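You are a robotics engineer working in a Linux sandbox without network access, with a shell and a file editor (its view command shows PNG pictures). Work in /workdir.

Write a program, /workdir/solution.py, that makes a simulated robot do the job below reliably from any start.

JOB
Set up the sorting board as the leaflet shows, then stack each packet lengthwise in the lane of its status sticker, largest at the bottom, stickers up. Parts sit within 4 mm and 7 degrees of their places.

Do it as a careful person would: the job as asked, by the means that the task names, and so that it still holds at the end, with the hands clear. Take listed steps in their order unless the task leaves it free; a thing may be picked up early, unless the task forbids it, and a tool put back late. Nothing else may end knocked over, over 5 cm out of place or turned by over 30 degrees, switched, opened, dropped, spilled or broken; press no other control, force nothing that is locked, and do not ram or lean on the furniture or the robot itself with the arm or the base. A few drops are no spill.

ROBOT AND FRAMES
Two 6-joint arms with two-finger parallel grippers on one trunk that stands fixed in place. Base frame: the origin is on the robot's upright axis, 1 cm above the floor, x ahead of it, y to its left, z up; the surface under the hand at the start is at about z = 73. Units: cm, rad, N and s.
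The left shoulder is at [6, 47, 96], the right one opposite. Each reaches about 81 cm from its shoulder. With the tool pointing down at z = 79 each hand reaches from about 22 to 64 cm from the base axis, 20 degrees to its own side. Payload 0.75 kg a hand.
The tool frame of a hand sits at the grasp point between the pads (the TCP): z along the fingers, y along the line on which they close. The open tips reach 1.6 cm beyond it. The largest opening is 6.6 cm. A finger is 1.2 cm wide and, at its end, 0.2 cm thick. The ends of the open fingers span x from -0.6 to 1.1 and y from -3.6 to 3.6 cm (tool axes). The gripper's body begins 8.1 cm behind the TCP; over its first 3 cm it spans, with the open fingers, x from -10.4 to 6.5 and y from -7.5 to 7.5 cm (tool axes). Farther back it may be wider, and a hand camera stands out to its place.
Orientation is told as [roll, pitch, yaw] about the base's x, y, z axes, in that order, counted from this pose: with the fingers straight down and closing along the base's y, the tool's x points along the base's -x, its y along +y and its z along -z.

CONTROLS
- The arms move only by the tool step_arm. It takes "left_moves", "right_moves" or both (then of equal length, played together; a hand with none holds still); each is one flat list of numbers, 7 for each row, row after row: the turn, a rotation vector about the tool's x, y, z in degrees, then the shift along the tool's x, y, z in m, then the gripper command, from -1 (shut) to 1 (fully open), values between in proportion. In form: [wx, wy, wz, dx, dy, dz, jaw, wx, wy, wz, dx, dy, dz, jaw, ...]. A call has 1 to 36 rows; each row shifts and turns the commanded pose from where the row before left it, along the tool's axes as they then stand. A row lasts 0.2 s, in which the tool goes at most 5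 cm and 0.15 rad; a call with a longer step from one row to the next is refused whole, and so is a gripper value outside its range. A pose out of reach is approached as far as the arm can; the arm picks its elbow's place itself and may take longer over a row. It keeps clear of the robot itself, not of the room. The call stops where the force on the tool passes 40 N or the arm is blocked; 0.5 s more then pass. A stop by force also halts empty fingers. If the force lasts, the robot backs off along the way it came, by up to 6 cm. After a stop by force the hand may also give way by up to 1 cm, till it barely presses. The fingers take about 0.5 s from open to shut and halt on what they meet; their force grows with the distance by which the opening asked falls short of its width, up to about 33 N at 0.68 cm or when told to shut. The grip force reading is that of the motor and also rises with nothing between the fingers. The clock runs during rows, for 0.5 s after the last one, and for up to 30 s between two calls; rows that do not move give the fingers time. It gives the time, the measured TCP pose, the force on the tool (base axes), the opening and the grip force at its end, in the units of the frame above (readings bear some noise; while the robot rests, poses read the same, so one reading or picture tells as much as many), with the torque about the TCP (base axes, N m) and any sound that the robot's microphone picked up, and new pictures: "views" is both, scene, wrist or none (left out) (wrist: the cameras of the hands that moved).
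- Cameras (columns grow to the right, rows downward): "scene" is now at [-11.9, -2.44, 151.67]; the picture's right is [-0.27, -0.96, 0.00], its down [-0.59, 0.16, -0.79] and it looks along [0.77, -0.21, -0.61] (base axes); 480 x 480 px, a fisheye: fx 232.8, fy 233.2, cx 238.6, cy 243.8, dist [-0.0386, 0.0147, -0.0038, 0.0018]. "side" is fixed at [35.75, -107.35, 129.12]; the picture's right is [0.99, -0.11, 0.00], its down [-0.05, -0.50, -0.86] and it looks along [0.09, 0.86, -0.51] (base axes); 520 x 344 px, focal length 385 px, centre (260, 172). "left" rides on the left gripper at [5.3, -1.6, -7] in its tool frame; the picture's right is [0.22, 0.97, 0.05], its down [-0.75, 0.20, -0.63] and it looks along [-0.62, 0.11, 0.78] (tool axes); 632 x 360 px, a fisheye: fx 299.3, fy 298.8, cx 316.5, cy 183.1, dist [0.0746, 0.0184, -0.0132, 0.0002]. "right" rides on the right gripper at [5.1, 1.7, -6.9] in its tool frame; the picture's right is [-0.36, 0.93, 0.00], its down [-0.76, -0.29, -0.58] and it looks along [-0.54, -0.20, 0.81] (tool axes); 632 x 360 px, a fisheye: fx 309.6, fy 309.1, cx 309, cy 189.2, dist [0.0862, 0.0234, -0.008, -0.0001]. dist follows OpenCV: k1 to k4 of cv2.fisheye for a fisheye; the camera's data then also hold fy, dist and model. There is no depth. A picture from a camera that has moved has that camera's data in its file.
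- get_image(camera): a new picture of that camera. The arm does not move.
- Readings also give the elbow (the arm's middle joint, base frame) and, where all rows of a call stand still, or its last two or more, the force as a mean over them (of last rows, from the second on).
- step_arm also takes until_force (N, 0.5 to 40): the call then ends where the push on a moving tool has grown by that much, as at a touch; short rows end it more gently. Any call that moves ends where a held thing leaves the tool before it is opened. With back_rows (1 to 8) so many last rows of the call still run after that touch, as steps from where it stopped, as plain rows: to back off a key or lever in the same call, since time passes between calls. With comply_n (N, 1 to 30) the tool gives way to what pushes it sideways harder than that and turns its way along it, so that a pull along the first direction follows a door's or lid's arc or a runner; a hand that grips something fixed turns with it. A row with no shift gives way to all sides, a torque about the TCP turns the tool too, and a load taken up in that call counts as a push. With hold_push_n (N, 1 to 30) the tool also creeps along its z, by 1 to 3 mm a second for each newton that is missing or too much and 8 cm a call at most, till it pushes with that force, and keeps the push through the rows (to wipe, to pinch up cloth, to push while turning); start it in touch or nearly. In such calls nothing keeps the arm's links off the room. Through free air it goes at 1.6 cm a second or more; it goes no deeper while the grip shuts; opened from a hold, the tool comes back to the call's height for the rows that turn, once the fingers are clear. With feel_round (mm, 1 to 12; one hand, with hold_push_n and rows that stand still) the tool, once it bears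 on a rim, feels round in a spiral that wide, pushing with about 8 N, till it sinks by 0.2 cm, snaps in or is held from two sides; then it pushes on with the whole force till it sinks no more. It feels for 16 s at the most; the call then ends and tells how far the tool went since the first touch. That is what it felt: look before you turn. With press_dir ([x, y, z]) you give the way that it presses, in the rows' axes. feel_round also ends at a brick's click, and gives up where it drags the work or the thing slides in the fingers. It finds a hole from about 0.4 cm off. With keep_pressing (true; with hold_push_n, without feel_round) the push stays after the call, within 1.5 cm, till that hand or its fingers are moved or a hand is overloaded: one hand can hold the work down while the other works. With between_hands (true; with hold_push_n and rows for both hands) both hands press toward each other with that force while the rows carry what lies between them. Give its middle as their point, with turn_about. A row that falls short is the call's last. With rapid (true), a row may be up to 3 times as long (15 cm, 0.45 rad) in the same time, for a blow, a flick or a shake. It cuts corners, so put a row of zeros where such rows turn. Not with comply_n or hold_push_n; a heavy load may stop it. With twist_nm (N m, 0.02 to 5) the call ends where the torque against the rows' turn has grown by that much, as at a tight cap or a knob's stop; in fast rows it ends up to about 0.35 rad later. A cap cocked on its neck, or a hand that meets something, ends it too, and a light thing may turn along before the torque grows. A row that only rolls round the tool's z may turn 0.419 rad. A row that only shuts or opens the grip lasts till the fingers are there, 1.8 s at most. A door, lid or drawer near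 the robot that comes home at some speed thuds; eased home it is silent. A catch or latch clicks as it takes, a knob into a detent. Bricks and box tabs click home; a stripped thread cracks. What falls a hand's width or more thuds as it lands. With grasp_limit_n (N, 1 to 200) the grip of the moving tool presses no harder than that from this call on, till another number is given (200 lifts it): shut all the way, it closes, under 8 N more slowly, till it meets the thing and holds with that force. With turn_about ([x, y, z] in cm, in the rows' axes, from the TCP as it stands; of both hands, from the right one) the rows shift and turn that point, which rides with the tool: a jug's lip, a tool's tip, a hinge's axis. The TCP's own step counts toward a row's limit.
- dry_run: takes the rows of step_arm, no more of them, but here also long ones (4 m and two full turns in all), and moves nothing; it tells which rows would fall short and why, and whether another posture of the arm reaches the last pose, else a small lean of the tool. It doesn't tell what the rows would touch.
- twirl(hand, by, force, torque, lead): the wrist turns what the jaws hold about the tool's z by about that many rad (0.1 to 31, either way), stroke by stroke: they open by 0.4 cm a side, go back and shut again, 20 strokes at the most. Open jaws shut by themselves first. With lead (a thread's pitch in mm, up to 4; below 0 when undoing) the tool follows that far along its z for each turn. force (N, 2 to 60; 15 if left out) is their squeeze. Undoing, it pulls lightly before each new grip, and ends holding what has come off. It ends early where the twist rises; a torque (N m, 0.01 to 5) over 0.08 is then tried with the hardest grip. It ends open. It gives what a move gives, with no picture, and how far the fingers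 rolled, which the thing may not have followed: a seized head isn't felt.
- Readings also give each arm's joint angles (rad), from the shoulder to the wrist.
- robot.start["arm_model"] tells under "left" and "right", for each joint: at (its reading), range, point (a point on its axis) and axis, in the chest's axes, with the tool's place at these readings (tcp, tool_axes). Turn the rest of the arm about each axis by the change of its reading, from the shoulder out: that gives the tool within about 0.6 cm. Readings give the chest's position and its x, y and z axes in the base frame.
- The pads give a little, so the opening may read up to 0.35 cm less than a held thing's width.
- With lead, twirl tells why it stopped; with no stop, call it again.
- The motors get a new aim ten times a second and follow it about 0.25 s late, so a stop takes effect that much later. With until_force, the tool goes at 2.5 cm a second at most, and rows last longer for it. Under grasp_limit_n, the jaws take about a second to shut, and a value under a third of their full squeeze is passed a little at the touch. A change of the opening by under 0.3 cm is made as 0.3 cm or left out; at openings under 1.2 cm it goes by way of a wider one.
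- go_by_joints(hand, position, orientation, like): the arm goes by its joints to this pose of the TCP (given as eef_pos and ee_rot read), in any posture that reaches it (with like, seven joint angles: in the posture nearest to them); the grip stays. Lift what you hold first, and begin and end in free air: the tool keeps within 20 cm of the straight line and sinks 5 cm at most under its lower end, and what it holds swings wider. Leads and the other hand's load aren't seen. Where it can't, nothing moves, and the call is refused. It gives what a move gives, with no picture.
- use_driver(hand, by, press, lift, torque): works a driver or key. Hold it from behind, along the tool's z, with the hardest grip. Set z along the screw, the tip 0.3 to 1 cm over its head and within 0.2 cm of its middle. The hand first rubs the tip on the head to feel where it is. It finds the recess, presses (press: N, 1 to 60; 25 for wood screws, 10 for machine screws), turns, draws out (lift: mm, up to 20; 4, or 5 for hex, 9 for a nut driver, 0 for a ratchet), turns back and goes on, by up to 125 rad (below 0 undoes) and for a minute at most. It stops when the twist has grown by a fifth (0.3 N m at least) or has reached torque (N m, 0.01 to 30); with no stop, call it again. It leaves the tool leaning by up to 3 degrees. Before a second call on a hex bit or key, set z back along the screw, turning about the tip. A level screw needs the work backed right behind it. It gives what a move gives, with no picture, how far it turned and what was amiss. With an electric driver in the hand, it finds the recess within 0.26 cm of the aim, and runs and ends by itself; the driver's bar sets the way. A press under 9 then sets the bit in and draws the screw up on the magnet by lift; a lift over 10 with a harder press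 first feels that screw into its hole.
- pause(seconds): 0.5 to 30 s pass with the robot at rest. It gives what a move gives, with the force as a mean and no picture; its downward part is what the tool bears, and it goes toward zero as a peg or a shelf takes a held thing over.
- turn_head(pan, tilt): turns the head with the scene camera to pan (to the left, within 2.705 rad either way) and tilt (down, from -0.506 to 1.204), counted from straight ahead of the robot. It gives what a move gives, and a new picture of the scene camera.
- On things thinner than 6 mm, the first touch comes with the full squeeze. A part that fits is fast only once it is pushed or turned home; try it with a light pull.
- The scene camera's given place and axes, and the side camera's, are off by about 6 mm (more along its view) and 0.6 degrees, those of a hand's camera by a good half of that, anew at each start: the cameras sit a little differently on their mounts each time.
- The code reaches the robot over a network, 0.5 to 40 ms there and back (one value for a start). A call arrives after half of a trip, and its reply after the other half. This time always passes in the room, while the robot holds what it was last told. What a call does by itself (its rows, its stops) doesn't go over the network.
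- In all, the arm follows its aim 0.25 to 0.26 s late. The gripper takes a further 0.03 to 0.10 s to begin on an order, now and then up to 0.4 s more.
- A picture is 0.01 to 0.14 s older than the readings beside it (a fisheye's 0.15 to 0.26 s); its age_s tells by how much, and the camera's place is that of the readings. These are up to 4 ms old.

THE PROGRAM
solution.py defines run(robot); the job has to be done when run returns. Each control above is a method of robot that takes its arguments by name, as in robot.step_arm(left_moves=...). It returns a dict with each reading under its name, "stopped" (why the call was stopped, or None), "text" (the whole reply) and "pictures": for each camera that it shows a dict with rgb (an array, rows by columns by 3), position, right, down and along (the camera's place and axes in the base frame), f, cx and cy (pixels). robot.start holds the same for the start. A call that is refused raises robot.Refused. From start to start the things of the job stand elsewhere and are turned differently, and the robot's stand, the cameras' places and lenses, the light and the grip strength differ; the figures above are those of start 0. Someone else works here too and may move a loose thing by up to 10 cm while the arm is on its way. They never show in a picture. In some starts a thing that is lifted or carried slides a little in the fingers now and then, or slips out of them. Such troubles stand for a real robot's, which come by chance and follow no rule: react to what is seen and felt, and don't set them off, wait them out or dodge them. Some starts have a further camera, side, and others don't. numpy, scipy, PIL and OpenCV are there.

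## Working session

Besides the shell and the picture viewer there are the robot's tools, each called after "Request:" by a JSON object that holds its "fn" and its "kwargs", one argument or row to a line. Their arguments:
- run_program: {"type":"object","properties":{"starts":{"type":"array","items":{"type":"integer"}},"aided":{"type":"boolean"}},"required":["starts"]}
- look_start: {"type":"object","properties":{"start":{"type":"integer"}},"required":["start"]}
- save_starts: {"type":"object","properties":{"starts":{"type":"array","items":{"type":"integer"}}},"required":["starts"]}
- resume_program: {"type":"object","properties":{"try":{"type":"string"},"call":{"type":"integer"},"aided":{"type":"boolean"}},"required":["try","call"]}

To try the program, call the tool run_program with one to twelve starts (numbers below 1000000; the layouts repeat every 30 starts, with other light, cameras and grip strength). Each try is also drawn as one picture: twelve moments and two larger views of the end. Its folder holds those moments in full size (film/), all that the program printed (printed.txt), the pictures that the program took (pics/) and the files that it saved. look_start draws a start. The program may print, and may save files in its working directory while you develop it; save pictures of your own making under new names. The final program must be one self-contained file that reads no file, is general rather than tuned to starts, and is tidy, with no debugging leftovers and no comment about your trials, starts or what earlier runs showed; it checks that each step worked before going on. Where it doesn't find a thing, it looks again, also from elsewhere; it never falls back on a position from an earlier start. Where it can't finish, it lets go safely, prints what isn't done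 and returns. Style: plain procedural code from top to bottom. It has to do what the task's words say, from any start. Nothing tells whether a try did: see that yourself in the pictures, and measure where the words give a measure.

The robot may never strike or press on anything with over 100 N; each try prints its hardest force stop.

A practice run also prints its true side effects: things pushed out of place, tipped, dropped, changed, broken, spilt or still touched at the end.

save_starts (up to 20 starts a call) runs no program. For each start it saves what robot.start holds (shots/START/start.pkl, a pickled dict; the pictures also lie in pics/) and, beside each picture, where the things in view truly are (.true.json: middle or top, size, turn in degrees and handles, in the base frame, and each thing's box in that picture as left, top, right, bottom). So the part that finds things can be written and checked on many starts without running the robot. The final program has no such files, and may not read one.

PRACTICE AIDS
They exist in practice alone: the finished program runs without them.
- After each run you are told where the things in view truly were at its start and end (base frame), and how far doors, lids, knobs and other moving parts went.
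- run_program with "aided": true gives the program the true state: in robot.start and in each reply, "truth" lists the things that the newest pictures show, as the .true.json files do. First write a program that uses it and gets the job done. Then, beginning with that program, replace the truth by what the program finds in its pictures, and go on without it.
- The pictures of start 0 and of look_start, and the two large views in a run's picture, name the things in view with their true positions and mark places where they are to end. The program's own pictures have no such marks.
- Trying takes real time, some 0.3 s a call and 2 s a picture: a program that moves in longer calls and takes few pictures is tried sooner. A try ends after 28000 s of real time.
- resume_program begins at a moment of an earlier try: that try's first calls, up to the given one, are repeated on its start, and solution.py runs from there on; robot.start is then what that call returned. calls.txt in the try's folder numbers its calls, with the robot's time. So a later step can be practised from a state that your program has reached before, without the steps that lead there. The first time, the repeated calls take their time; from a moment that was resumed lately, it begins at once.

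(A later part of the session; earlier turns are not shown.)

```bash
cd /workdir && cat src/00* src/10_geometry.py src/20_edges.py src/25_models.py src/27_parts.py
```

```text
"""Sets up the sorting board (dividers, signs) and stacks the packets in their lanes.

Lengths are in cm, angles in rad, poses are 4 x 4 matrices in the base frame.
"""
import itertools

import cv2
import numpy as np
from scipy.spatial.transform import Rotation

X, Y, Z = np.eye(3)
DEG = np.pi / 180
CORNERS = np.array(list(itertools.product((-0.5, 0.5), repeat=3)))


# ---------------------------------------------------------------- geometry

def turn(vector):
    return cv2.Rodrigues(np.asarray(vector, float))[0]


def turns(axis, angles):
    """Turns about one axis by one or many angles."""
    angles, cross = np.asarray(angles)[..., None, None], np.cross(np.eye(3), axis)
    return np.eye(3) + np.sin(angles) * cross + (1 - np.cos(angles)) * (cross @ cross)


def turn_of(matrix):
    return Rotation.from_matrix(matrix[:3, :3]).as_rotvec()


def pose(place=(0, 0, 0), axes=np.eye(3)):
    """One or many poses."""
    T = np.zeros(np.broadcast_shapes(np.shape(place)[:-1], axes.shape[:-2]) + (4, 4))
    T[..., :3, :3], T[..., :3, 3], T[..., 3, 3] = axes, place, 1
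    return T


def about(point, axes):
    """A turn about a point."""
    return pose(point - axes @ point, axes)


def inverse(T):
    return pose(-T[:3, :3].T @ T[:3, 3], T[:3, :3].T)


def apply(T, points):
    return np.asarray(points, float) @ T[:3, :3].T + T[:3, 3]


def shifted(T, shift):
    return pose(shift) @ T


def twisted(T, twist):
    """T shifted by twist[:3] and turned about its own origin by twist[3:]."""
    return pose(T[:3, 3] + twist[:3], turn(twist[3:6]) @ T[:3, :3])


def twist_between(A, B):
    return np.r_[B[:3, 3] - A[:3, 3], turn_of(B[:3, :3] @ A[:3, :3].T)]


def unit(v):
    return v / (np.linalg.norm(v, axis=-1, keepdims=True) + 1e-12)


def heading(T):
    return np.arctan2(T[1, 0], T[0, 0])


def block(x0, x1, y0, y1, z0, z1):
    """A box as (pose of its middle, size)."""
    low, high = np.array([x0, y0, z0], float), np.array([x1, y1, z1], float)
    return pose((low + high) / 2), np.abs(high - low)


def placed(boxes, T, scale):
    return [(T @ pose(B[:3, 3] * scale, B[:3, :3]), size * scale) for B, size in boxes]


def hidden(eye, points, boxes, margin=-0.02):
    """Which points have one of the boxes between themselves and the eye."""
    out = np.zeros(len(points), bool)
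    for T, size in boxes:
        start = (eye - T[:3, 3]) @ T[:3, :3]
        ray = (points - eye) @ T[:3, :3]
        ray[np.abs(ray) < 1e-9] = 1e-9
        half = np.sign(ray) * (size / 2 + margin)
        enter, leave = ((-half - start) / ray).max(1), ((half - start) / ray).min(1)
        out |= (enter < leave) & (enter < 1) & (leave > 0)
    return out


def corners(box):
    return apply(box[0], CORNERS * box[1])


def gaps(pieces, boxes):
    """Distance (a lower bound; negative in overlap) of each convex piece of 8 corners from each box."""
    frames, half = np.array([b[0] for b in boxes]), np.array([b[1] for b in boxes]) / 2
    local = (pieces[:, None] - frames[:, None, :3, 3]) @ frames[:, :3, :3]
    gap = (np.maximum(local.min(2), -local.max(2)) - half).max(2)
    piece, box = np.nonzero(gap < 2.5)
    near = local[piece, box]
    sides = near[:, [4, 2, 1, 3, 5, 7]] - near[:, [0, 0, 0, 2, 4, 6]]
    axes = np.concatenate([np.cross(sides[:, [0, 0, 0, 1, 1]], sides[:, [1, 2, 3, 2, 4]])]
                          + [np.cross(sides, axis) for axis in (X, Y, Z)], 1)
    axes = unit(axes + 1e-7)
    spans = axes @ near.transpose(0, 2, 1)
    apart = np.maximum(spans.min(2), -spans.max(2)) - (np.abs(axes) * half[box, None]).sum(2)
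    gap[piece, box] = np.maximum(gap[piece, box], apart.max(1))
    return gap


def clearances(pieces, poses, boxes):
    """For each pose, the least gap between the pieces in that pose and the boxes, up to 4 cm."""
    out = np.full(len(poses), 4.0)
    middles = poses[:, None, :3, 3] + pieces.mean(1) @ np.swapaxes(poses[:, :3, :3], 1, 2)
    radii = np.linalg.norm(pieces - pieces.mean(1, keepdims=True), axis=2).max(1)
    for T, size in boxes:
        distance = np.linalg.norm(np.maximum(np.abs(apply(inverse(T), middles)) - size / 2, 0), axis=2) - radii
        which, piece = np.nonzero((distance < out[:, None]) & (out[:, None] > -0.5))
        if len(which):
            moved = pieces[piece] @ np.swapaxes(poses[which, :3, :3], 1, 2) + poses[which, None, :3, 3]
            np.minimum.at(out, which, gaps(moved, [(T, size)])[:, 0])
    return out


# ---------------------------------------------------------------- cameras

def make_view(picture):
    axes = np.array([picture["right"], picture["down"], picture["along"]], float).T
    rgb = np.ascontiguousarray(picture["rgb"], np.uint8)
    return {"T": pose(picture["position"], Rotation.from_matrix(axes).as_matrix()),
            "focal": np.array([picture["f"], picture.get("fy", picture["f"])], float),
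            "centre": np.array([picture["cx"], picture["cy"]], float) - 0.5,
            "lens": np.r_[np.asarray(picture["dist"], float)[::-1], 1.0],
            "rgb": rgb, "free": np.ones(rgb.shape[:2], np.uint8)}


def project(view, points):
    q = (points - view["T"][:3, 3]) @ view["T"][:3, :3]
    radius = np.hypot(q[..., 0], q[..., 1]) + 1e-9
    angle = np.minimum(np.arctan2(radius, q[..., 2]), 1.45)
    stretch = angle * np.polyval(view["lens"], angle ** 2) / radius
    return view["centre"] + view["focal"] * q[..., :2] * stretch[..., None]


def rays(view, pixels):
    q = (np.asarray(pixels, float) - view["centre"]) / view["focal"]
    radius = np.linalg.norm(q, axis=-1, keepdims=True) + 1e-9
    angle = radius
    for _ in range(8):
        angle = radius / np.polyval(view["lens"], angle ** 2)
    return np.concatenate([q / radius * np.sin(angle), np.cos(angle)], -1) @ view["T"][:3, :3].T


def on_level(view, pixels, height):
    ray, eye = rays(view, pixels), view["T"][:3, 3]
    return eye + ray * ((height - eye[2]) / np.minimum(ray[..., 2:], -0.02))


def sample(image, pixels, how=cv2.INTER_LINEAR):
    flat = np.asarray(pixels, np.float32).reshape(-1, 2)
    grid = np.resize(flat, (len(flat) // 512 + 1, 512, 2))
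    values = cv2.remap(image, grid, None, how).astype(np.float32)
    return values.reshape((-1,) + image.shape[2:])[:len(flat)].reshape(pixels.shape[:-1] + image.shape[2:])


def in_sight(view, pixels, border=3):
    rows, columns = view["free"].shape
    inside = (pixels >= border).all(-1) & (pixels < np.array([columns, rows]) - border - 1).all(-1)
    return inside & (sample(view["free"], pixels, cv2.INTER_NEAREST) > 0)


# ---------------------------------------------------------------- fitting edge models to pictures
# An edge model has one row for each sample: place (3), direction of the edge (3) and the
# direction toward its brighter side (3; zeros where that is not known).

def line(a, b, brighter=(0, 0, 0), step=0.35):
    a, b = np.array(a, float), np.array(b, float)
    count = max(1, round(np.linalg.norm(b - a) / step))
    share = (np.arange(count)[:, None] + 0.5) / count
    return np.c_[a + share * (b - a), np.tile(np.r_[unit(b - a), brighter], (count, 1))]


def slopes(view, blur):
    """Colour gradients of a picture relative to its local brightness: [d/du rgb], [d/dv rgb]."""
    soft = cv2.GaussianBlur(view["rgb"].astype(np.float32), (0, 0), blur)
    level = cv2.GaussianBlur(cv2.transform(soft, np.full((1, 3), 1 / 3)), (0, 0), 1.7 * blur + 1)[..., None] + 25
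    gain = np.float32(np.hypot(blur, 1.0) / 8) / level
    return cv2.Sobel(soft, -1, 1, 0) * gain, cv2.Sobel(soft, -1, 0, 1) * gain


def strength(gradient, polarity):
    """How much colour gradients across an edge look like that edge."""
    return np.where(polarity == 0, np.sqrt((gradient ** 2).mean(-1)), gradient.mean(-1) * polarity)


def edges_in_view(view, edges, T, scale, own, others):
    """The visible samples: indices, places, pixels, normals in the picture and polarities."""
    points, eye = apply(T, edges[:, :3] * scale), view["T"][:3, 3]
    index = np.flatnonzero(in_sight(view, project(view, points)))
    index = index[~hidden(eye, points[index], placed(own, T, scale))]
    index = index[~hidden(eye, points[index], others, 0.15)]
    points = points[index]
    pixels = project(view, points)
    along = unit(project(view, points + 0.02 * edges[index, 3:6] @ T[:3, :3].T) - pixels)
    normal = along[:, ::-1] * [1, -1]
    toward = project(view, points + 0.02 * edges[index, 6:9] @ T[:3, :3].T) - pixels
    return index, points, pixels, normal, np.sign(np.round((toward * normal).sum(1), 6))


def flow(view, points, origin, modes):
    """Pixel motion of points for each mode (shift, turn about the origin, growth)."""
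    arm = (points - origin)[:, None]
    motion = modes[:, :3] + np.cross(modes[:, 3:6], arm) + modes[:, 6:] * arm
    return (project(view, points[:, None] + 0.001 * motion) - project(view, points)[:, None]) / 0.001


def edge_candidates(view, pixels, normal, polarity, reach):
    """Offsets along the normals, and strengths, of the edges near each sample."""
    steps = np.arange(-reach - 2.0, reach + 2.1)
    path = pixels[:, None] + steps[:, None] * normal[:, None]
    side = (normal[:, ::-1] * [1, -1])[:, None]
    profile = sum(sample(view["rgb"], path + s * side) for s in (-1.3, 0, 1.3)) / 3
    free = in_sight(view, path, 1)
    slope = strength((profile[:, 2:] - profile[:, :-2]) / 2, polarity[:, None])
    before, peak, after = slope[:, :-2], slope[:, 1:-1], slope[:, 2:]
    level = (profile[:, 4:] + profile[:, :-4]).mean(2) / 2 + 25
    power = np.where((peak > before) & (peak >= after) & (peak > 0) & free[:, 4:] & free[:, :-4], peak / level, 0)
    offset = steps[2:-2] + np.clip(0.5 * (after - before) / np.maximum(2 * peak - before - after, 1e-6), -1, 1)
    return offset, power


def search_edges(views, edges, T, scale, modes, own, others, centre):
    """The mix of modes that lays the model best on the pictures' edges, by a narrowing search."""
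    random = np.random.default_rng(0)
    seen = []
    for view in views:
        _, points, pixels, normal, polarity = edges_in_view(view, edges, T, scale, own, others)
        some = random.permutation(len(points))[:220]
        if len(some) >= 8:
            seen.append((view, pixels[some], normal[some].astype(np.float32), polarity[some].astype(np.float32),
                         flow(view, points[some], T[:3, 3], modes)))
    if not seen:
        return centre
    motion = np.concatenate([s[4] for s in seen])
    metric = np.einsum("nmk,nlk->ml", motion, motion) / len(motion)
    spread = np.sqrt(np.trace(metric))
    mixes = np.r_[centre[None], 1.2 * random.normal(size=(2500 if spread > 12 else 900, len(modes)))]
    for blur in [b for b in (6, 4, 2.5, 1.5) if b < max(spread / 2, 2)] + [0.8]:
        score = np.zeros(len(mixes))
        for view, pixels, normal, polarity, motion in seen:
            where = pixels + np.tensordot(mixes - centre, motion, (1, 1))
            du, dv = (sample(s, where) for s in slopes(view, blur))
            power = strength(du * normal[:, :1] + dv * normal[:, 1:], polarity)
            score += np.where(in_sight(view, where), power / (np.abs(power) + 0.08), 0.15).sum(1)
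        score = score / sum(len(s[1]) for s in seen) - 0.002 * (mixes ** 2).sum(1)
        best = mixes[np.argsort(-score)[:20]]
        stride = np.linalg.cholesky(np.linalg.inv(metric / (0.6 * blur) ** 2 + 6 * np.eye(len(modes))))
        mixes = np.r_[best, np.repeat(best, 25, 0) + random.normal(size=(500, len(modes))) @ stride.T]
    return best[0]


def fit_edges(views, edges, T, scale, modes, own=(), others=(), search=True):
    """Fits a model that may move by a mix of modes (each row is one standard deviation)."""
    modes = np.pad(modes, ((0, 0), (0, 7 - modes.shape[1])))
    mix = np.zeros(len(modes))
    if search:
        mix = search_edges(views, edges, T, scale, modes, own, others, mix)
    fit = {"T": T, "scale": scale, "support": 0.0, "count": 0, "information": np.zeros((7, 7)), "mix": mix}
    for reach, widths in ((6, (2.5, 2, 1.5)), (4, (1.5, 1.2, 1.0)), (3, (0.9, 0.8))):
        now, size = twisted(T, mix @ modes), scale * (1 + mix @ modes[:, 6])
        parts = []
        for view in views:
            _, points, pixels, normal, polarity = edges_in_view(view, edges, now, size, own, others)
            if len(points):
                motion = np.einsum("nmk,nk->nm", flow(view, points, now[:3, 3], np.eye(7)), normal)
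                parts.append((motion,) + edge_candidates(view, pixels, normal, polarity, reach))
        if sum(len(p[0]) for p in parts) < 8:
            return fit
        motion, offset, power = (np.concatenate(p) for p in zip(*parts))
        rate, trust, base = motion @ modes.T, power ** 2 / (power ** 2 + 0.04 ** 2), mix
        rows = np.arange(len(rate))
        for width in widths:
            miss = offset - (rate @ (mix - base))[:, None]
            weight = trust * np.exp(-0.5 * (miss / width) ** 2)
            pick = (weight * (power + 0.05) ** 0.5).argmax(1)
            miss, weight = miss[rows, pick], weight[rows, pick]
            mix = mix + np.linalg.solve((rate.T * weight) @ rate + np.eye(len(mix)), (rate.T * weight) @ miss - mix)
    return {"T": twisted(T, mix @ modes), "scale": scale * (1 + mix @ modes[:, 6]), "support": weight.mean(),
            "count": len(weight), "information": (motion.T * weight) @ motion, "mix": mix}


def modes_about(pivot, origin, twists):
    """Twists about a pivot, told as twists about another origin."""
    return np.c_[twists[:, :3] + np.cross(twists[:, 3:6], origin - pivot), twists[:, 3:]]


# ---------------------------------------------------------------- the kit
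# All sizes are those of a kit of scale 1. The board's frame lies in the middle of its floor,
# x along the lanes and away from the signs, y to the left.

LANES = (15.0, 5.0, -5.0, -15.0)
SLOTS = (10.0, 0.0, -10.0, -20.0)
PLATE, RAIL_TOP, POCKET_X, POCKET_TOP = 0.85, 1.95, -9.87, 1.37
BOARD_BOXES = ([block(-10.65, 9.2, -21.5, 21.5, -PLATE, 0), block(-8, 8, 20.02, 20.6, 0, 4.1)]
               + [block(8 * s, 9.2 * s, -21.5, 21.5, 0, RAIL_TOP) for s in (1, -1)]
               + [block(-10.5, -9.2, y - 3.58, y + 3.58, 0, POCKET_TOP) for y in LANES])
# Outlines of the lane numbers: the lane's y, then x and y of each corner in 0.01 cm.
NUMERALS = (
    (15, [169, 23, 126, 90, 108, 105, 74, 101, 112, 34, 105, 23, -114, 23, -124, 31, -124, 102, -133, 109, -164,
          108, -170, 101, -169, -115, -159, -123, -135, -123, -125, -116, -124, -54, -109, -43, 165, -41, 171,
          -21]),
    (5, [159, 70, 144, 90, 121, 106, 92, 116, 81, 112, 79, 57, 117, 31, 125, -5, 119, -25, 105, -39, 70, -45, 48,
          -38, 27, -23, -33, 46, -91, 101, -130, 121, -167, 120, -173, 111, -170, -111, -162, -116, -133, -116,
          -121, -110, -121, 29, -115, 39, -96, 32, -21, -55, 29, -98, 70, -110, 92, -110, 126, -100, 155, -74, 172,
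          -28, 174, 20]),
    (-5, [172, 27, 162, 64, 148, 88, 124, 108, 91, 117, 84, 110, 81, 64, 116, 36, 124, 16, 124, -9, 110, -31, 81,
          -43, 52, -36, 32, -11, 26, 35, -14, 39, -21, 32, -24, -8, -36, -35, -62, -50, -93, -48, -112, -33, -123,
          -6, -118, 32, -75, 70, -79, 117, -93, 124, -131, 106, -158, 76, -171, 34, -171, -28, -165, -54, -149, -84,
          -128, -103, -105, -112, -62, -115, -35, -105, -16, -88, 5, -50, 46, -98, 71, -106, 100, -106, 131, -95,
          158, -68, 172, -21]),
    (-15, [97, -24, -46, -24, -54, -10, -51, 67, -46, 72, -30, 67, 85, -8]),
    (-15, [171, -21, 162, -8, -40, 125, -56, 131, -90, 131, -99, 125, -99, -18, -111, -26, -165, -28, -170, -34,
          -170, -79, -160, -88, -108, -89, -99, -99, -96, -130, -60, -134, -53, -126, -53, -98, -41, -88, 165, -86,
          171, -78]),
)


def board_edges():
    edges = []
    for lane, outline in NUMERALS:
        points = np.pad(np.reshape(outline, (-1, 2)) / 100, ((0, 0), (0, 1))) + lane * Y
        edges += [line(a, b, np.cross(b - a, Z)) for a, b in zip(points, np.roll(points, -1, 0))]
    for s in (1, -1):
        inner, outer = 7.99 * s, 9.195 * s
        for y in SLOTS:
            edges += [line((inner, y + 0.7, 0), (inner, y + 9.3, 0), (-s, 0, -1), 0.45)]
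            edges += [line((x, y + 0.7, RAIL_TOP), (x, y + 9.3, RAIL_TOP), step=0.45) for x in (inner, outer)]
            edges += [line((8.15 * s, y + 0.39 * e, RAIL_TOP), (8.85 * s, y + 0.39 * e, RAIL_TOP), e * Y, 0.2)
                      for e in (1, -1)]
        for y in (21.49, -21.49):
            edges += [line((inner, y, RAIL_TOP), (outer, y, RAIL_TOP))]
            edges += [line((x, y, 0.2), (x, y, 1.8)) for x in (inner, outer)]
        edges += [line((inner, y, 2.2), (inner, y, 3.9)) for y in (20.02, 20.6)]
    edges += [line((-7, 20.02, 0), (7, 20.02, 0), (0, -1, -1), 0.45), line((-7, -21.42, 0), (7, -21.42, 0), step=0.6)]
    edges += [line((-7.5, y, 4.1), (7.5, y, 4.1), step=0.6) for y in (20.02, 20.6)]
    edges += [line((-10.65, -21, -0.6), (-10.65, 21, -0.6), (-1, 0, -1), 1.0)]
    edges += [line((-9.2, y - 1, 0), (-9.2, y + 1, 0), (-1, 0, -1)) for y in SLOTS[:3]]
    for y in LANES:
        for x, z, brighter in ((-10.5, 0.02, -X - Z), (-10.5, POCKET_TOP, X + Z), (-9.26, POCKET_TOP, -X)):
            edges += [line((x, y - 3.3, z), (x, y + 3.3, z), brighter, 0.45)]
        for e in (1, -1):
            edges += [line((-10.4, y + 3.58 * e, 0), (-9.4, y + 3.58 * e, 0), (0, e, -1)),
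                      line((-10.5, y + 3.58 * e, 0.1), (-10.5, y + 3.58 * e, 1.3))]
    return np.concatenate(edges)


BOARD_EDGES = board_edges()
COLOURS = ("yellow", "blue", "green", "red")
PLAIN, BROWN = 4, 5
PACKETS = {"large": {"yellow": (5.52, 13.4, 4.2), "blue": (5.29, 12.82, 4.6), "green": (5.62, 12.5, 4.4),
                     "red": (5.39, 13.11, 4.8)},
           "medium": {"yellow": (4.9, 10.4, 3.4), "green": (5.0, 9.51, 3.6), "red": (4.8, 10.12, 4.0)},
           "small": {"yellow": (4.25, 7.4, 2.6), "blue": (4.1, 7.0, 3.0), "green": (4.4, 6.8, 2.75),
                     "red": (4.2, 7.2, 3.2)}}
SIGN_SIZE, DIVIDER_SIZE = (0.5, 6.4, 5.8), (2.4, 17.7, 5.0)
FOOT_LENGTH, FOOT_TOP, SHEET, RACK_PLATE = 15.2, 0.15, 0.3, 0.5
FACES_DOWN = [np.eye(3)] + [turn(a * DEG) for a in (90 * Y, -90 * Y, 180 * Y, 90 * X, -90 * X)]


# A part's frame lies in the middle of its underside, with y along its length. Its skin has one
# row for each sample: place (3), outward normal (3), paint, and a weight that is negative for
# samples beside the part, where that paint should not be seen.

def outline(x, y0, y1, z, inside=0):
    """Edges of a level rectangle whose inside is brighter (1), darker (-1) or either (0)."""
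    points = np.array([(-x, y0, z), (x, y0, z), (x, y1, z), (-x, y1, z)])
    return [line(a, b, inside * np.cross(Z, b - a), 0.3) for a, b in zip(points, np.roll(points, -1, 0))]


def box_edges(size, rounding):
    x, y, z = np.array(size) * [0.5, 0.5, 1] - rounding
    uprights = [line((a, b, 0), (a, b, z), step=0.3) for a in (x, -x) for b in (y, -y)]
    return outline(x, -y, y, 0) + outline(x, -y, y, z) + uprights


def box_skin(size, paint):
    rows, half = [], np.array(size) / 2
    for normal in (X, Y, Z, -X, -Y, -Z):
        span = np.maximum(half - 0.8, 0) * (normal == 0)
        for offset in itertools.product(*(np.linspace(-s, s, int(s / 0.55) + 1) for s in span)):
            place = offset + half * (normal + Z)
            if paint(place, normal) is not None:
                rows.append([*place, *normal, paint(place, normal), 1 if paint(place, normal) < PLAIN else 0.4])
                outward = np.sign(offset) * np.isclose(np.abs(offset), span)
                if outward.any() and paint(place, normal) != PLAIN:
                    rows.append([*(place + 1.4 * outward), *normal, paint(place, normal), -0.8 * rows[-1][-1]])
    return np.array(rows)


def make_part(name, kind, colour, size, edges, skin):
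    middle, size = pose(size[2] / 2 * Z), np.array(size)
    return {"name": name, "kind": kind, "colour": colour, "size": size, "boxes": [(middle, size)],
            "opaque": [(middle, size - 0.1)], "edges": np.concatenate(edges), "skin": skin, "rests": FACES_DOWN,
            "T": None, "seat": None}


def make_packet(grade, colour):
    size, code = PACKETS[grade][colour], COLOURS.index(colour)
    x, y, z = size[0] / 2 - 0.33, size[1] / 2 - 0.38, size[2]
    sticker_end = min(3.8 - y, -0.05)

    def paint(place, normal):
        if normal[2] > 0:
            return code if place[1] < sticker_end else PLAIN if place[1] > 0 else BROWN
        return BROWN if normal[1] == 0 else code if abs(place[0]) < 1.4 and place[2] < z - 1.6 else None

    edges = box_edges(size, 0.06) + outline(x, 0.05, y, z, 1) + outline(x + 0.05, -y, sticker_end, z)
    return make_part(f"{grade} {colour} packet", "packet", colour, size, edges, box_skin(size, paint))


def make_sign(colour):
    skin = box_skin(SIGN_SIZE, lambda place, normal: COLOURS.index(colour) if normal[0] else None)
    return make_part(f"{colour} sign", "sign", colour, SIGN_SIZE, box_edges(SIGN_SIZE, 0.01), skin)


def make_divider(number):
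    x, y, z = np.array(DIVIDER_SIZE) * [0.5, 0.5, 1]
    edges = (outline(x, -FOOT_LENGTH / 2, FOOT_LENGTH / 2, FOOT_TOP / 2, -1) + outline(0.12, 0.5 - y, y - 0.5, z, 1)
             + [line((0, end, 0.3), (0, end, z - 0.5), step=0.6) for end in (y, -y)])
    part = make_part(f"divider {number}", "divider", None, DIVIDER_SIZE, edges, np.zeros((0, 8)))
    lying = np.pi / 2 + np.arctan((x - SHEET / 2) / z)
    part.update(opaque=[], rests=[np.eye(3), turn(lying * Y), turn(-lying * Y)],
                boxes=[block(-SHEET / 2, SHEET / 2, -y, y, 0, z),
                       block(-x, x, -FOOT_LENGTH / 2, FOOT_LENGTH / 2, 0, FOOT_TOP)])
    return part


def make_parts():
    return ([make_packet(grade, colour) for grade in PACKETS for colour in PACKETS[grade]]
            + [make_sign(colour) for colour in COLOURS] + [make_divider(i + 1) for i in range(len(SLOTS))])

cat: 'src/00*': No such file or directory
```

```bash
cd /workdir && cat src/30_arm.py src/40_motion.py
```

```text
# ---------------------------------------------------------------- arm kinematics

HANDS = ("left", "right")
SIDE = {"left": 1, "right": -1}
OTHER = {"left": "right", "right": "left"}
JOINT_AXES = np.array([Z, Y, Y, Z, Y, Z])
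LINKS = np.array([[0, 0, 0], [5.955, 0, 30], [0, 0, 20], [0, 0, 10], [0, 0, 10.48], [0, 0, 9.5]])
JOINT_LOW = np.array([-1.7, -1.0, 0.4, -2.0, 0.2, -3.0])
JOINT_HIGH = np.array([1.7, 1.2, 2.7, 2.0, 2.15, 3.0])
JOINT_SPARE = np.array([0.02, 0.025, 0.08, 0.05, 0.05, 0.08])
FINGERS_DOWN = np.diag([-1.0, 1.0, -1.0])
WIDE = 6.6


def shoulder(hand):
    return np.array([6.0, 47.0 * SIDE[hand], 96.0])


def chain(hand, q):
    """Tool pose, and a point and the direction of each joint's axis."""
    place, axes, points, directions = shoulder(hand), np.eye(3), [], []
    for axis, angle, link in zip(JOINT_AXES, q, LINKS):
        points.append(place)
        directions.append(axes @ axis)
        axes = axes @ turn(axis * angle)
        place = place + axes @ link
    return pose(place, axes), np.array(points), np.array(directions)


def solve(hand, T):
    """Joint angles (elbow up) for one or many tool poses."""
    wrist = T[..., :3, 3] - 19.98 * T[..., :3, 2] - shoulder(hand)
    upper, crank = np.hypot(5.955, 30), np.arctan2(5.955, 30)
    bend = np.arccos(np.clip(((wrist ** 2).sum(-1) - upper ** 2 - 900) / (60 * upper), -1, 0.99))
    waist = np.arctan2(wrist[..., 1], wrist[..., 0])
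    lift = (np.arctan2(np.hypot(wrist[..., 0], wrist[..., 1]), wrist[..., 2])
            - np.arctan2(30 * np.sin(bend), upper + 30 * np.cos(bend)) - crank)
    forearm = turns(Z, waist) @ turns(Y, lift + bend + crank)
    M = np.swapaxes(forearm, -1, -2) @ T[..., :3, :3]
    return np.stack([waist, lift, bend + crank, np.arctan2(M[..., 1, 2], M[..., 0, 2]),
                     np.arccos(np.clip(M[..., 2, 2], -1, 1)), np.arctan2(M[..., 2, 1], -M[..., 2, 0])], -1)


def reachable(arm, T, spare=0.0):
    q = solve(arm["hand"], T) - arm["offsets"]
    return ((q > JOINT_LOW + spare * JOINT_SPARE) & (q < JOINT_HIGH - spare * JOINT_SPARE)).all(-1)


def lag(q, direction):
    """Where the joints rest relative to their aims after moving in a direction (0: mid-friction)."""
    elbow, forearm = 30.6 * np.sin(q[1] + 0.196), 30 * np.sin(q[1] + q[2])
    lever = elbow + 0.55 * forearm
    middle = np.array([0, 0.555 * lever + 4.1, 0.265 * forearm - 0.7, 0, 0, 0])
    friction = np.array([3.5, 0.335 * lever + 8.7, 0.095 * forearm + 4.8, 3.2, 4.0, 3.4])
    return (middle - direction * friction) / 1000


# ---------------------------------------------------------------- the gripper's shape
# Sections of a finger: z, x from and to, y from and to (counted outward from the opening).
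FINGER = ((1.6, -0.17, 0.81, 0, 0.22), (-2.6, -1.66, 1.68, 0.41, 2.05), (-3.6, -2.0, 2.45, 0.5, 2.45),
          (-4.4, -2.3, 2.85, 0.58, 2.8), (-5.4, -2.5, 2.8, 0.68, 3.0), (-8.1, -2.0, 2.0, 0.7, 3.3))
TIP, PINCH = np.array([0.32, 0, 1.6]), np.array([0.32, 0, 1.25])


def frustum(a, b, side=1, outward=0.0):
    return np.array([(s[1 + i], side * (outward + s[3 + j]), s[0]) for i in (0, 1) for j in (0, 1) for s in (a, b)])


def finger_pieces(opening, sections=FINGER):
    return np.array([frustum(a, b, side, opening / 2) for a, b in zip(sections, sections[1:]) for side in (1, -1)])


def body_boxes(arm):
    """In the tool's frame: the fingers' rail, the wrist, the bracket, the camera and its stalk."""
    x, y, z = arm["camera"][:3, 3]
    return [block(-2.4, 2.4, -7.5, 7.5, -10.8, -7.5), block(-3.2, 3.2, -3.8, 3.8, -22, -10.8),
            block(-10.4, -2.4, -2.8, 2.8, -14, -8.3), (arm["camera"] @ pose(-0.8 * Z), np.array([2.2, 1.7, 1.7])),
            block(2, x, y - 0.5, y + 0.5, z - 1.5, z)]


def gripper_pieces(arm, opening):
    return np.concatenate([finger_pieces(opening), [corners(box) for box in body_boxes(arm)]])


def gripper_boxes(arm, opening):
    slices = finger_pieces(opening, list(np.linspace(FINGER[0], FINGER[1], 5)) + list(FINGER[2:]))
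    return [block(*np.c_[piece.min(0), piece.max(0)].ravel()) for piece in slices] + body_boxes(arm)


def finger_edges(opening):
    edges = []
    for s in (1, -1):
        y = s * opening / 2
        edges += [line((-0.17, y, 1.6), (-1.8, y + 0.45 * s, -3), -X, 0.2),
                  line((-0.17, y, 1.6), (0.81, y, 1.6), Z, 0.1),
                  line((0.81, y + 0.22 * s, 1.6), (1.54, y + 1.78 * s, -2), s * Y, 0.2)]
    return np.concatenate(edges)


def blank_out(view, pieces, spare):
    """Marks the picture of convex pieces as not to be used."""
    share = np.linspace(0, 1, 5)[:, None, None]
    for piece in pieces:
        points = np.concatenate([piece + share * (piece[np.arange(8) ^ bit] - piece) for bit in (1, 2, 4)])
        cv2.fillConvexPoly(view["free"], cv2.convexHull(project(view, points.reshape(-1, 3)).astype(np.int32)), 0)
    view["free"] = cv2.erode(view["free"], np.ones((2 * spare + 1,) * 2))


# ---------------------------------------------------------------- moving

def read_pose(world, hand):
    reading = world["reading"]
    return pose(reading[hand + "_eef_pos"],
                Rotation.from_euler("xyz", reading[hand + "_ee_rot"]).as_matrix() @ FINGERS_DOWN)


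def make_arm(world, hand):
    lens = make_view(world["reading"]["pictures"][hand])
    camera = inverse(read_pose(world, hand)) @ lens["T"]
    return {"hand": hand, "offsets": np.zeros(6), "mounted": camera, "camera": camera, "lens": lens,
            "aim": read_pose(world, hand), "aim_known": False, "jaw": WIDE, "held": None, "grip": None,
            "white": np.ones(3), "miss": np.zeros((3, 6)), "direction": np.zeros(6, int)}


def joints(world, arm):
    return solve(arm["hand"], read_pose(world, arm["hand"])) + arm["offsets"]


def tool(world, arm):
    return chain(arm["hand"], joints(world, arm))[0]


def opening(world, arm):
    return world["reading"][arm["hand"] + "_opening"]


def reset_aim(world, arm):
    """In free air: gives the arm a known commanded pose, where it stands."""
    q = joints(world, arm) - arm["offsets"]
    aim = chain(arm["hand"], q - lag(q, 0))[0]
    angles = Rotation.from_matrix(aim[:3, :3] @ FINGERS_DOWN).as_euler("xyz")
    try:
        world["reading"] = world["robot"].go_by_joints(
            hand=arm["hand"], position=aim[:3, 3].tolist(), orientation=angles.tolist(),
            like=list(world["reading"][arm["hand"] + "_joint angles"]))
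    except world["robot"].Refused:
        return
    arm.update(aim=aim, aim_known=not world["reading"]["stopped"], miss=np.zeros((3, 6)))


def play(world, arm, aims, rest=0, **options):
    """Sends commanded poses as rows. Tells whether the call ran to its end."""
    hand, jaw, rows = arm["hand"], float(np.clip(2 * arm["jaw"] / WIDE - 1, -1, 1)), []
    for aim in aims:
        first, whole = arm["aim"], twist_between(arm["aim"], aim)
        count = int(max(np.linalg.norm(whole[:3]) / 4.8, np.linalg.norm(whole[3:]) / 0.145)) + 1
        for i in range(1, count + 1):
            step = inverse(arm["aim"]) @ twisted(first, whole * i / count)
            rows.append([*(turn_of(step) / DEG).tolist(), *(step[:3, 3] / 100).tolist(), jaw])
            arm["aim"] = twisted(first, whole * i / count)
    rows += [[0, 0, 0, 0, 0, 0, jaw]] * rest
    for i in range(0, len(rows), 36):
        world["reading"] = world["robot"].step_arm(**{hand + "_moves": sum(rows[i:i + 36], [])}, **options)
        if world["reading"]["stopped"]:
            arm["aim"], arm["aim_known"] = read_pose(world, hand), False
            return False
    return True


def follow(world, arm, path, rest=0, free=True):
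    """Moves through true joint angles, aiming ahead of each joint by its friction.

    In free air, what each joint then misses corrects the next moves in that direction.
    """
    before, index = joints(world, arm) - arm["offsets"], np.arange(6)
    aims, direction, standing = [], np.zeros(6, int), solve(arm["hand"], arm["aim"]) - before
    for q in np.array(path) - arm["offsets"]:
        moving = np.abs(q - before) > 0.0005
        direction = np.where(moving, np.sign(q - before).astype(int), direction)
        lead = np.where(direction == 0, standing, -lag(q, direction) - arm["miss"][direction, index])
        if not aims and len(path) > 1:
            aims.append(before + 0.15 * standing + 0.85 * lead)
        aims.append(q + lead)
        before = np.where(moving, q, before)
    if not play(world, arm, [chain(arm["hand"], q)[0] for q in aims], rest):
        return False
    arm["direction"] = np.where(direction == 0, arm["direction"], direction)
    if free:
        miss = np.clip(joints(world, arm) - path[-1], -0.03, 0.03) * (0.85 if len(path) == 1 else 0.6)
        arm["miss"][direction, index] += miss
        arm["miss"][-direction, index] += 0.4 * miss
    return True


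def straight(arm, first, last, step):
    whole = twist_between(first, last)
    count = int(max(np.linalg.norm(whole[:3]), 20 * np.linalg.norm(whole[3:])) / step) + 1
    path = solve(arm["hand"], np.array([twisted(first, whole * (i + 1) / count) for i in range(count)]))
    return list(np.clip(path, JOINT_LOW - 0.08 + arm["offsets"], JOINT_HIGH + 0.015 + arm["offsets"]))


def glide(world, arm, goal, step=1.0, free=True):
    return follow(world, arm, straight(arm, tool(world, arm), goal, step), 0, free)


def settle(world, arm, goal, points, tolerance, tries=7):
    """Nudges the joints until points of the tool lie within a tolerance (x, y, z) of their goal."""
    for attempt in range(tries + 1):
        q = joints(world, arm)
        T, pivots, axes = chain(arm["hand"], q)
        error = (apply(goal, points) - apply(T, points)) / tolerance
        if np.abs(error).max() < 1 or attempt == tries:
            return np.abs(error).max() < 2.5
        rate = (np.cross(axes[:, None], apply(T, points) - pivots[:, None]) / tolerance).reshape(6, -1)
        ease = np.full(6, 0.012)
        for _ in range(2):
            step = np.linalg.solve(rate @ rate.T + np.diag(ease ** -2.0), rate @ error.ravel())
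            ease = np.where(step * arm["direction"] < 0, [0.008, 0.002, 0.004, 0.008, 0.008, 0.008], ease)
        if not follow(world, arm, [q + step]):
            return False


def set_jaws(world, arm, width, **options):
    arm["jaw"] = width
    return play(world, arm, [], 2, **options)


def load_pieces(world, arm, width):
    """The gripper with what it holds, in the tool's frame."""
    boxes = placed(arm["held"]["boxes"], arm["grip"], world["scale"]) if arm["held"] else []
    return np.concatenate([gripper_pieces(arm, width)] + [corners(b)[None] for b in boxes])


def arm_boxes(world, arm):
    T, points, _ = chain(arm["hand"], joints(world, arm))
    boxes = placed([block(-3, 7, -6, 6, -8, 1.6), block(-10.4, 7, -7.5, 7.5, -15, -8), block(-4, 4, -4, 4, -24, -15)],
                   T, 1)
    for a, b in ((points[1], points[2]), (points[2], points[4])):
        along = unit(b - a)
        across = unit(np.cross(Z, points[4] - points[1]))
        boxes.append((pose((a + b) / 2, np.c_[along, across, np.cross(along, across)]), np.array([38.0, 10, 10])))
    return boxes


def kit_boxes(world, without=None):
    boxes = placed(BOARD_BOXES, world["board"], world["scale"]) + world["leaflet"]
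    for part in world["parts"]:
        if part is not without and part["T"] is not None:
            boxes += placed(part["boxes"], part["T"], world["scale"])
    return boxes


def table_height(world):
    return world["board"][2, 3] - PLATE * world["scale"]


def obstacles(world, without=None):
    """The kit, the table and the robot's own platform."""
    clutter = 0 if world["surveyed"] else 8
    return kit_boxes(world, without) + [block(10, 120, -120, 120, 60, table_height(world) + clutter),
                                        block(-30, 17, -62, 62, 70, 85)]


def route(world, arm, goal):
    """A path in the joints to the goal: the direct one, or the lowest raised one that keeps clear."""
    hand, first, last = arm["hand"], joints(world, arm), solve(arm["hand"], goal)
    boxes = obstacles(world, arm["held"]) + arm_boxes(world, world["arms"][OTHER[hand]])
    pieces = load_pieces(world, arm, max(opening(world, arm), arm["jaw"]))
    options = []
    for rise, fold in ((0, 0), (0.05, 0), (0.1, 0), (0.16, 0), (0.25, 0), (0.35, 0.15), (0.55, 0.3), (0.8, 0.6)):
        stops = [first, last]
        if rise:
            stops[1:1] = [q + [0, -rise, fold, 0, min(rise - fold, 2.05 - q[4]), 0] for q in stops]
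        path = [first]
        for a, b in zip(stops, stops[1:]):
            poses = [chain(hand, a + (b - a) * s)[0] for s in np.linspace(0, 1, 5)]
            steps = np.array([twist_between(A, B) for A, B in zip(poses, poses[1:])])
            count = int(np.maximum(np.linalg.norm(steps[:, :3], axis=1) / 2.2,
                                   np.linalg.norm(steps[:, 3:], axis=1) / 0.09).sum()) + 2
            path += [a + (b - a) * s * s * (3 - 2 * s) for s in np.arange(1, count + 1) / count]
        clear = clearances(pieces, np.array([chain(hand, q)[0] for q in path]), boxes)
        options.append((clear.min(), -rise, path[1:]))
        if clear.min() > min(1.8, clear[0] - 0.15, clear[-1] - 0.15):
            return path[1:]
    return max(options, key=lambda option: option[:2])[2]


def travel(world, arm, goal):
    if not arm["aim_known"]:
        reset_aim(world, arm)
    return follow(world, arm, route(world, arm, goal), 1)


def park(world, arm):
    goal = pose((32, 62 * SIDE[arm["hand"]], 104), FINGERS_DOWN)
    if np.linalg.norm(tool(world, arm)[:3, 3] - goal[:3, 3]) > 5:
        travel(world, arm, goal)
```

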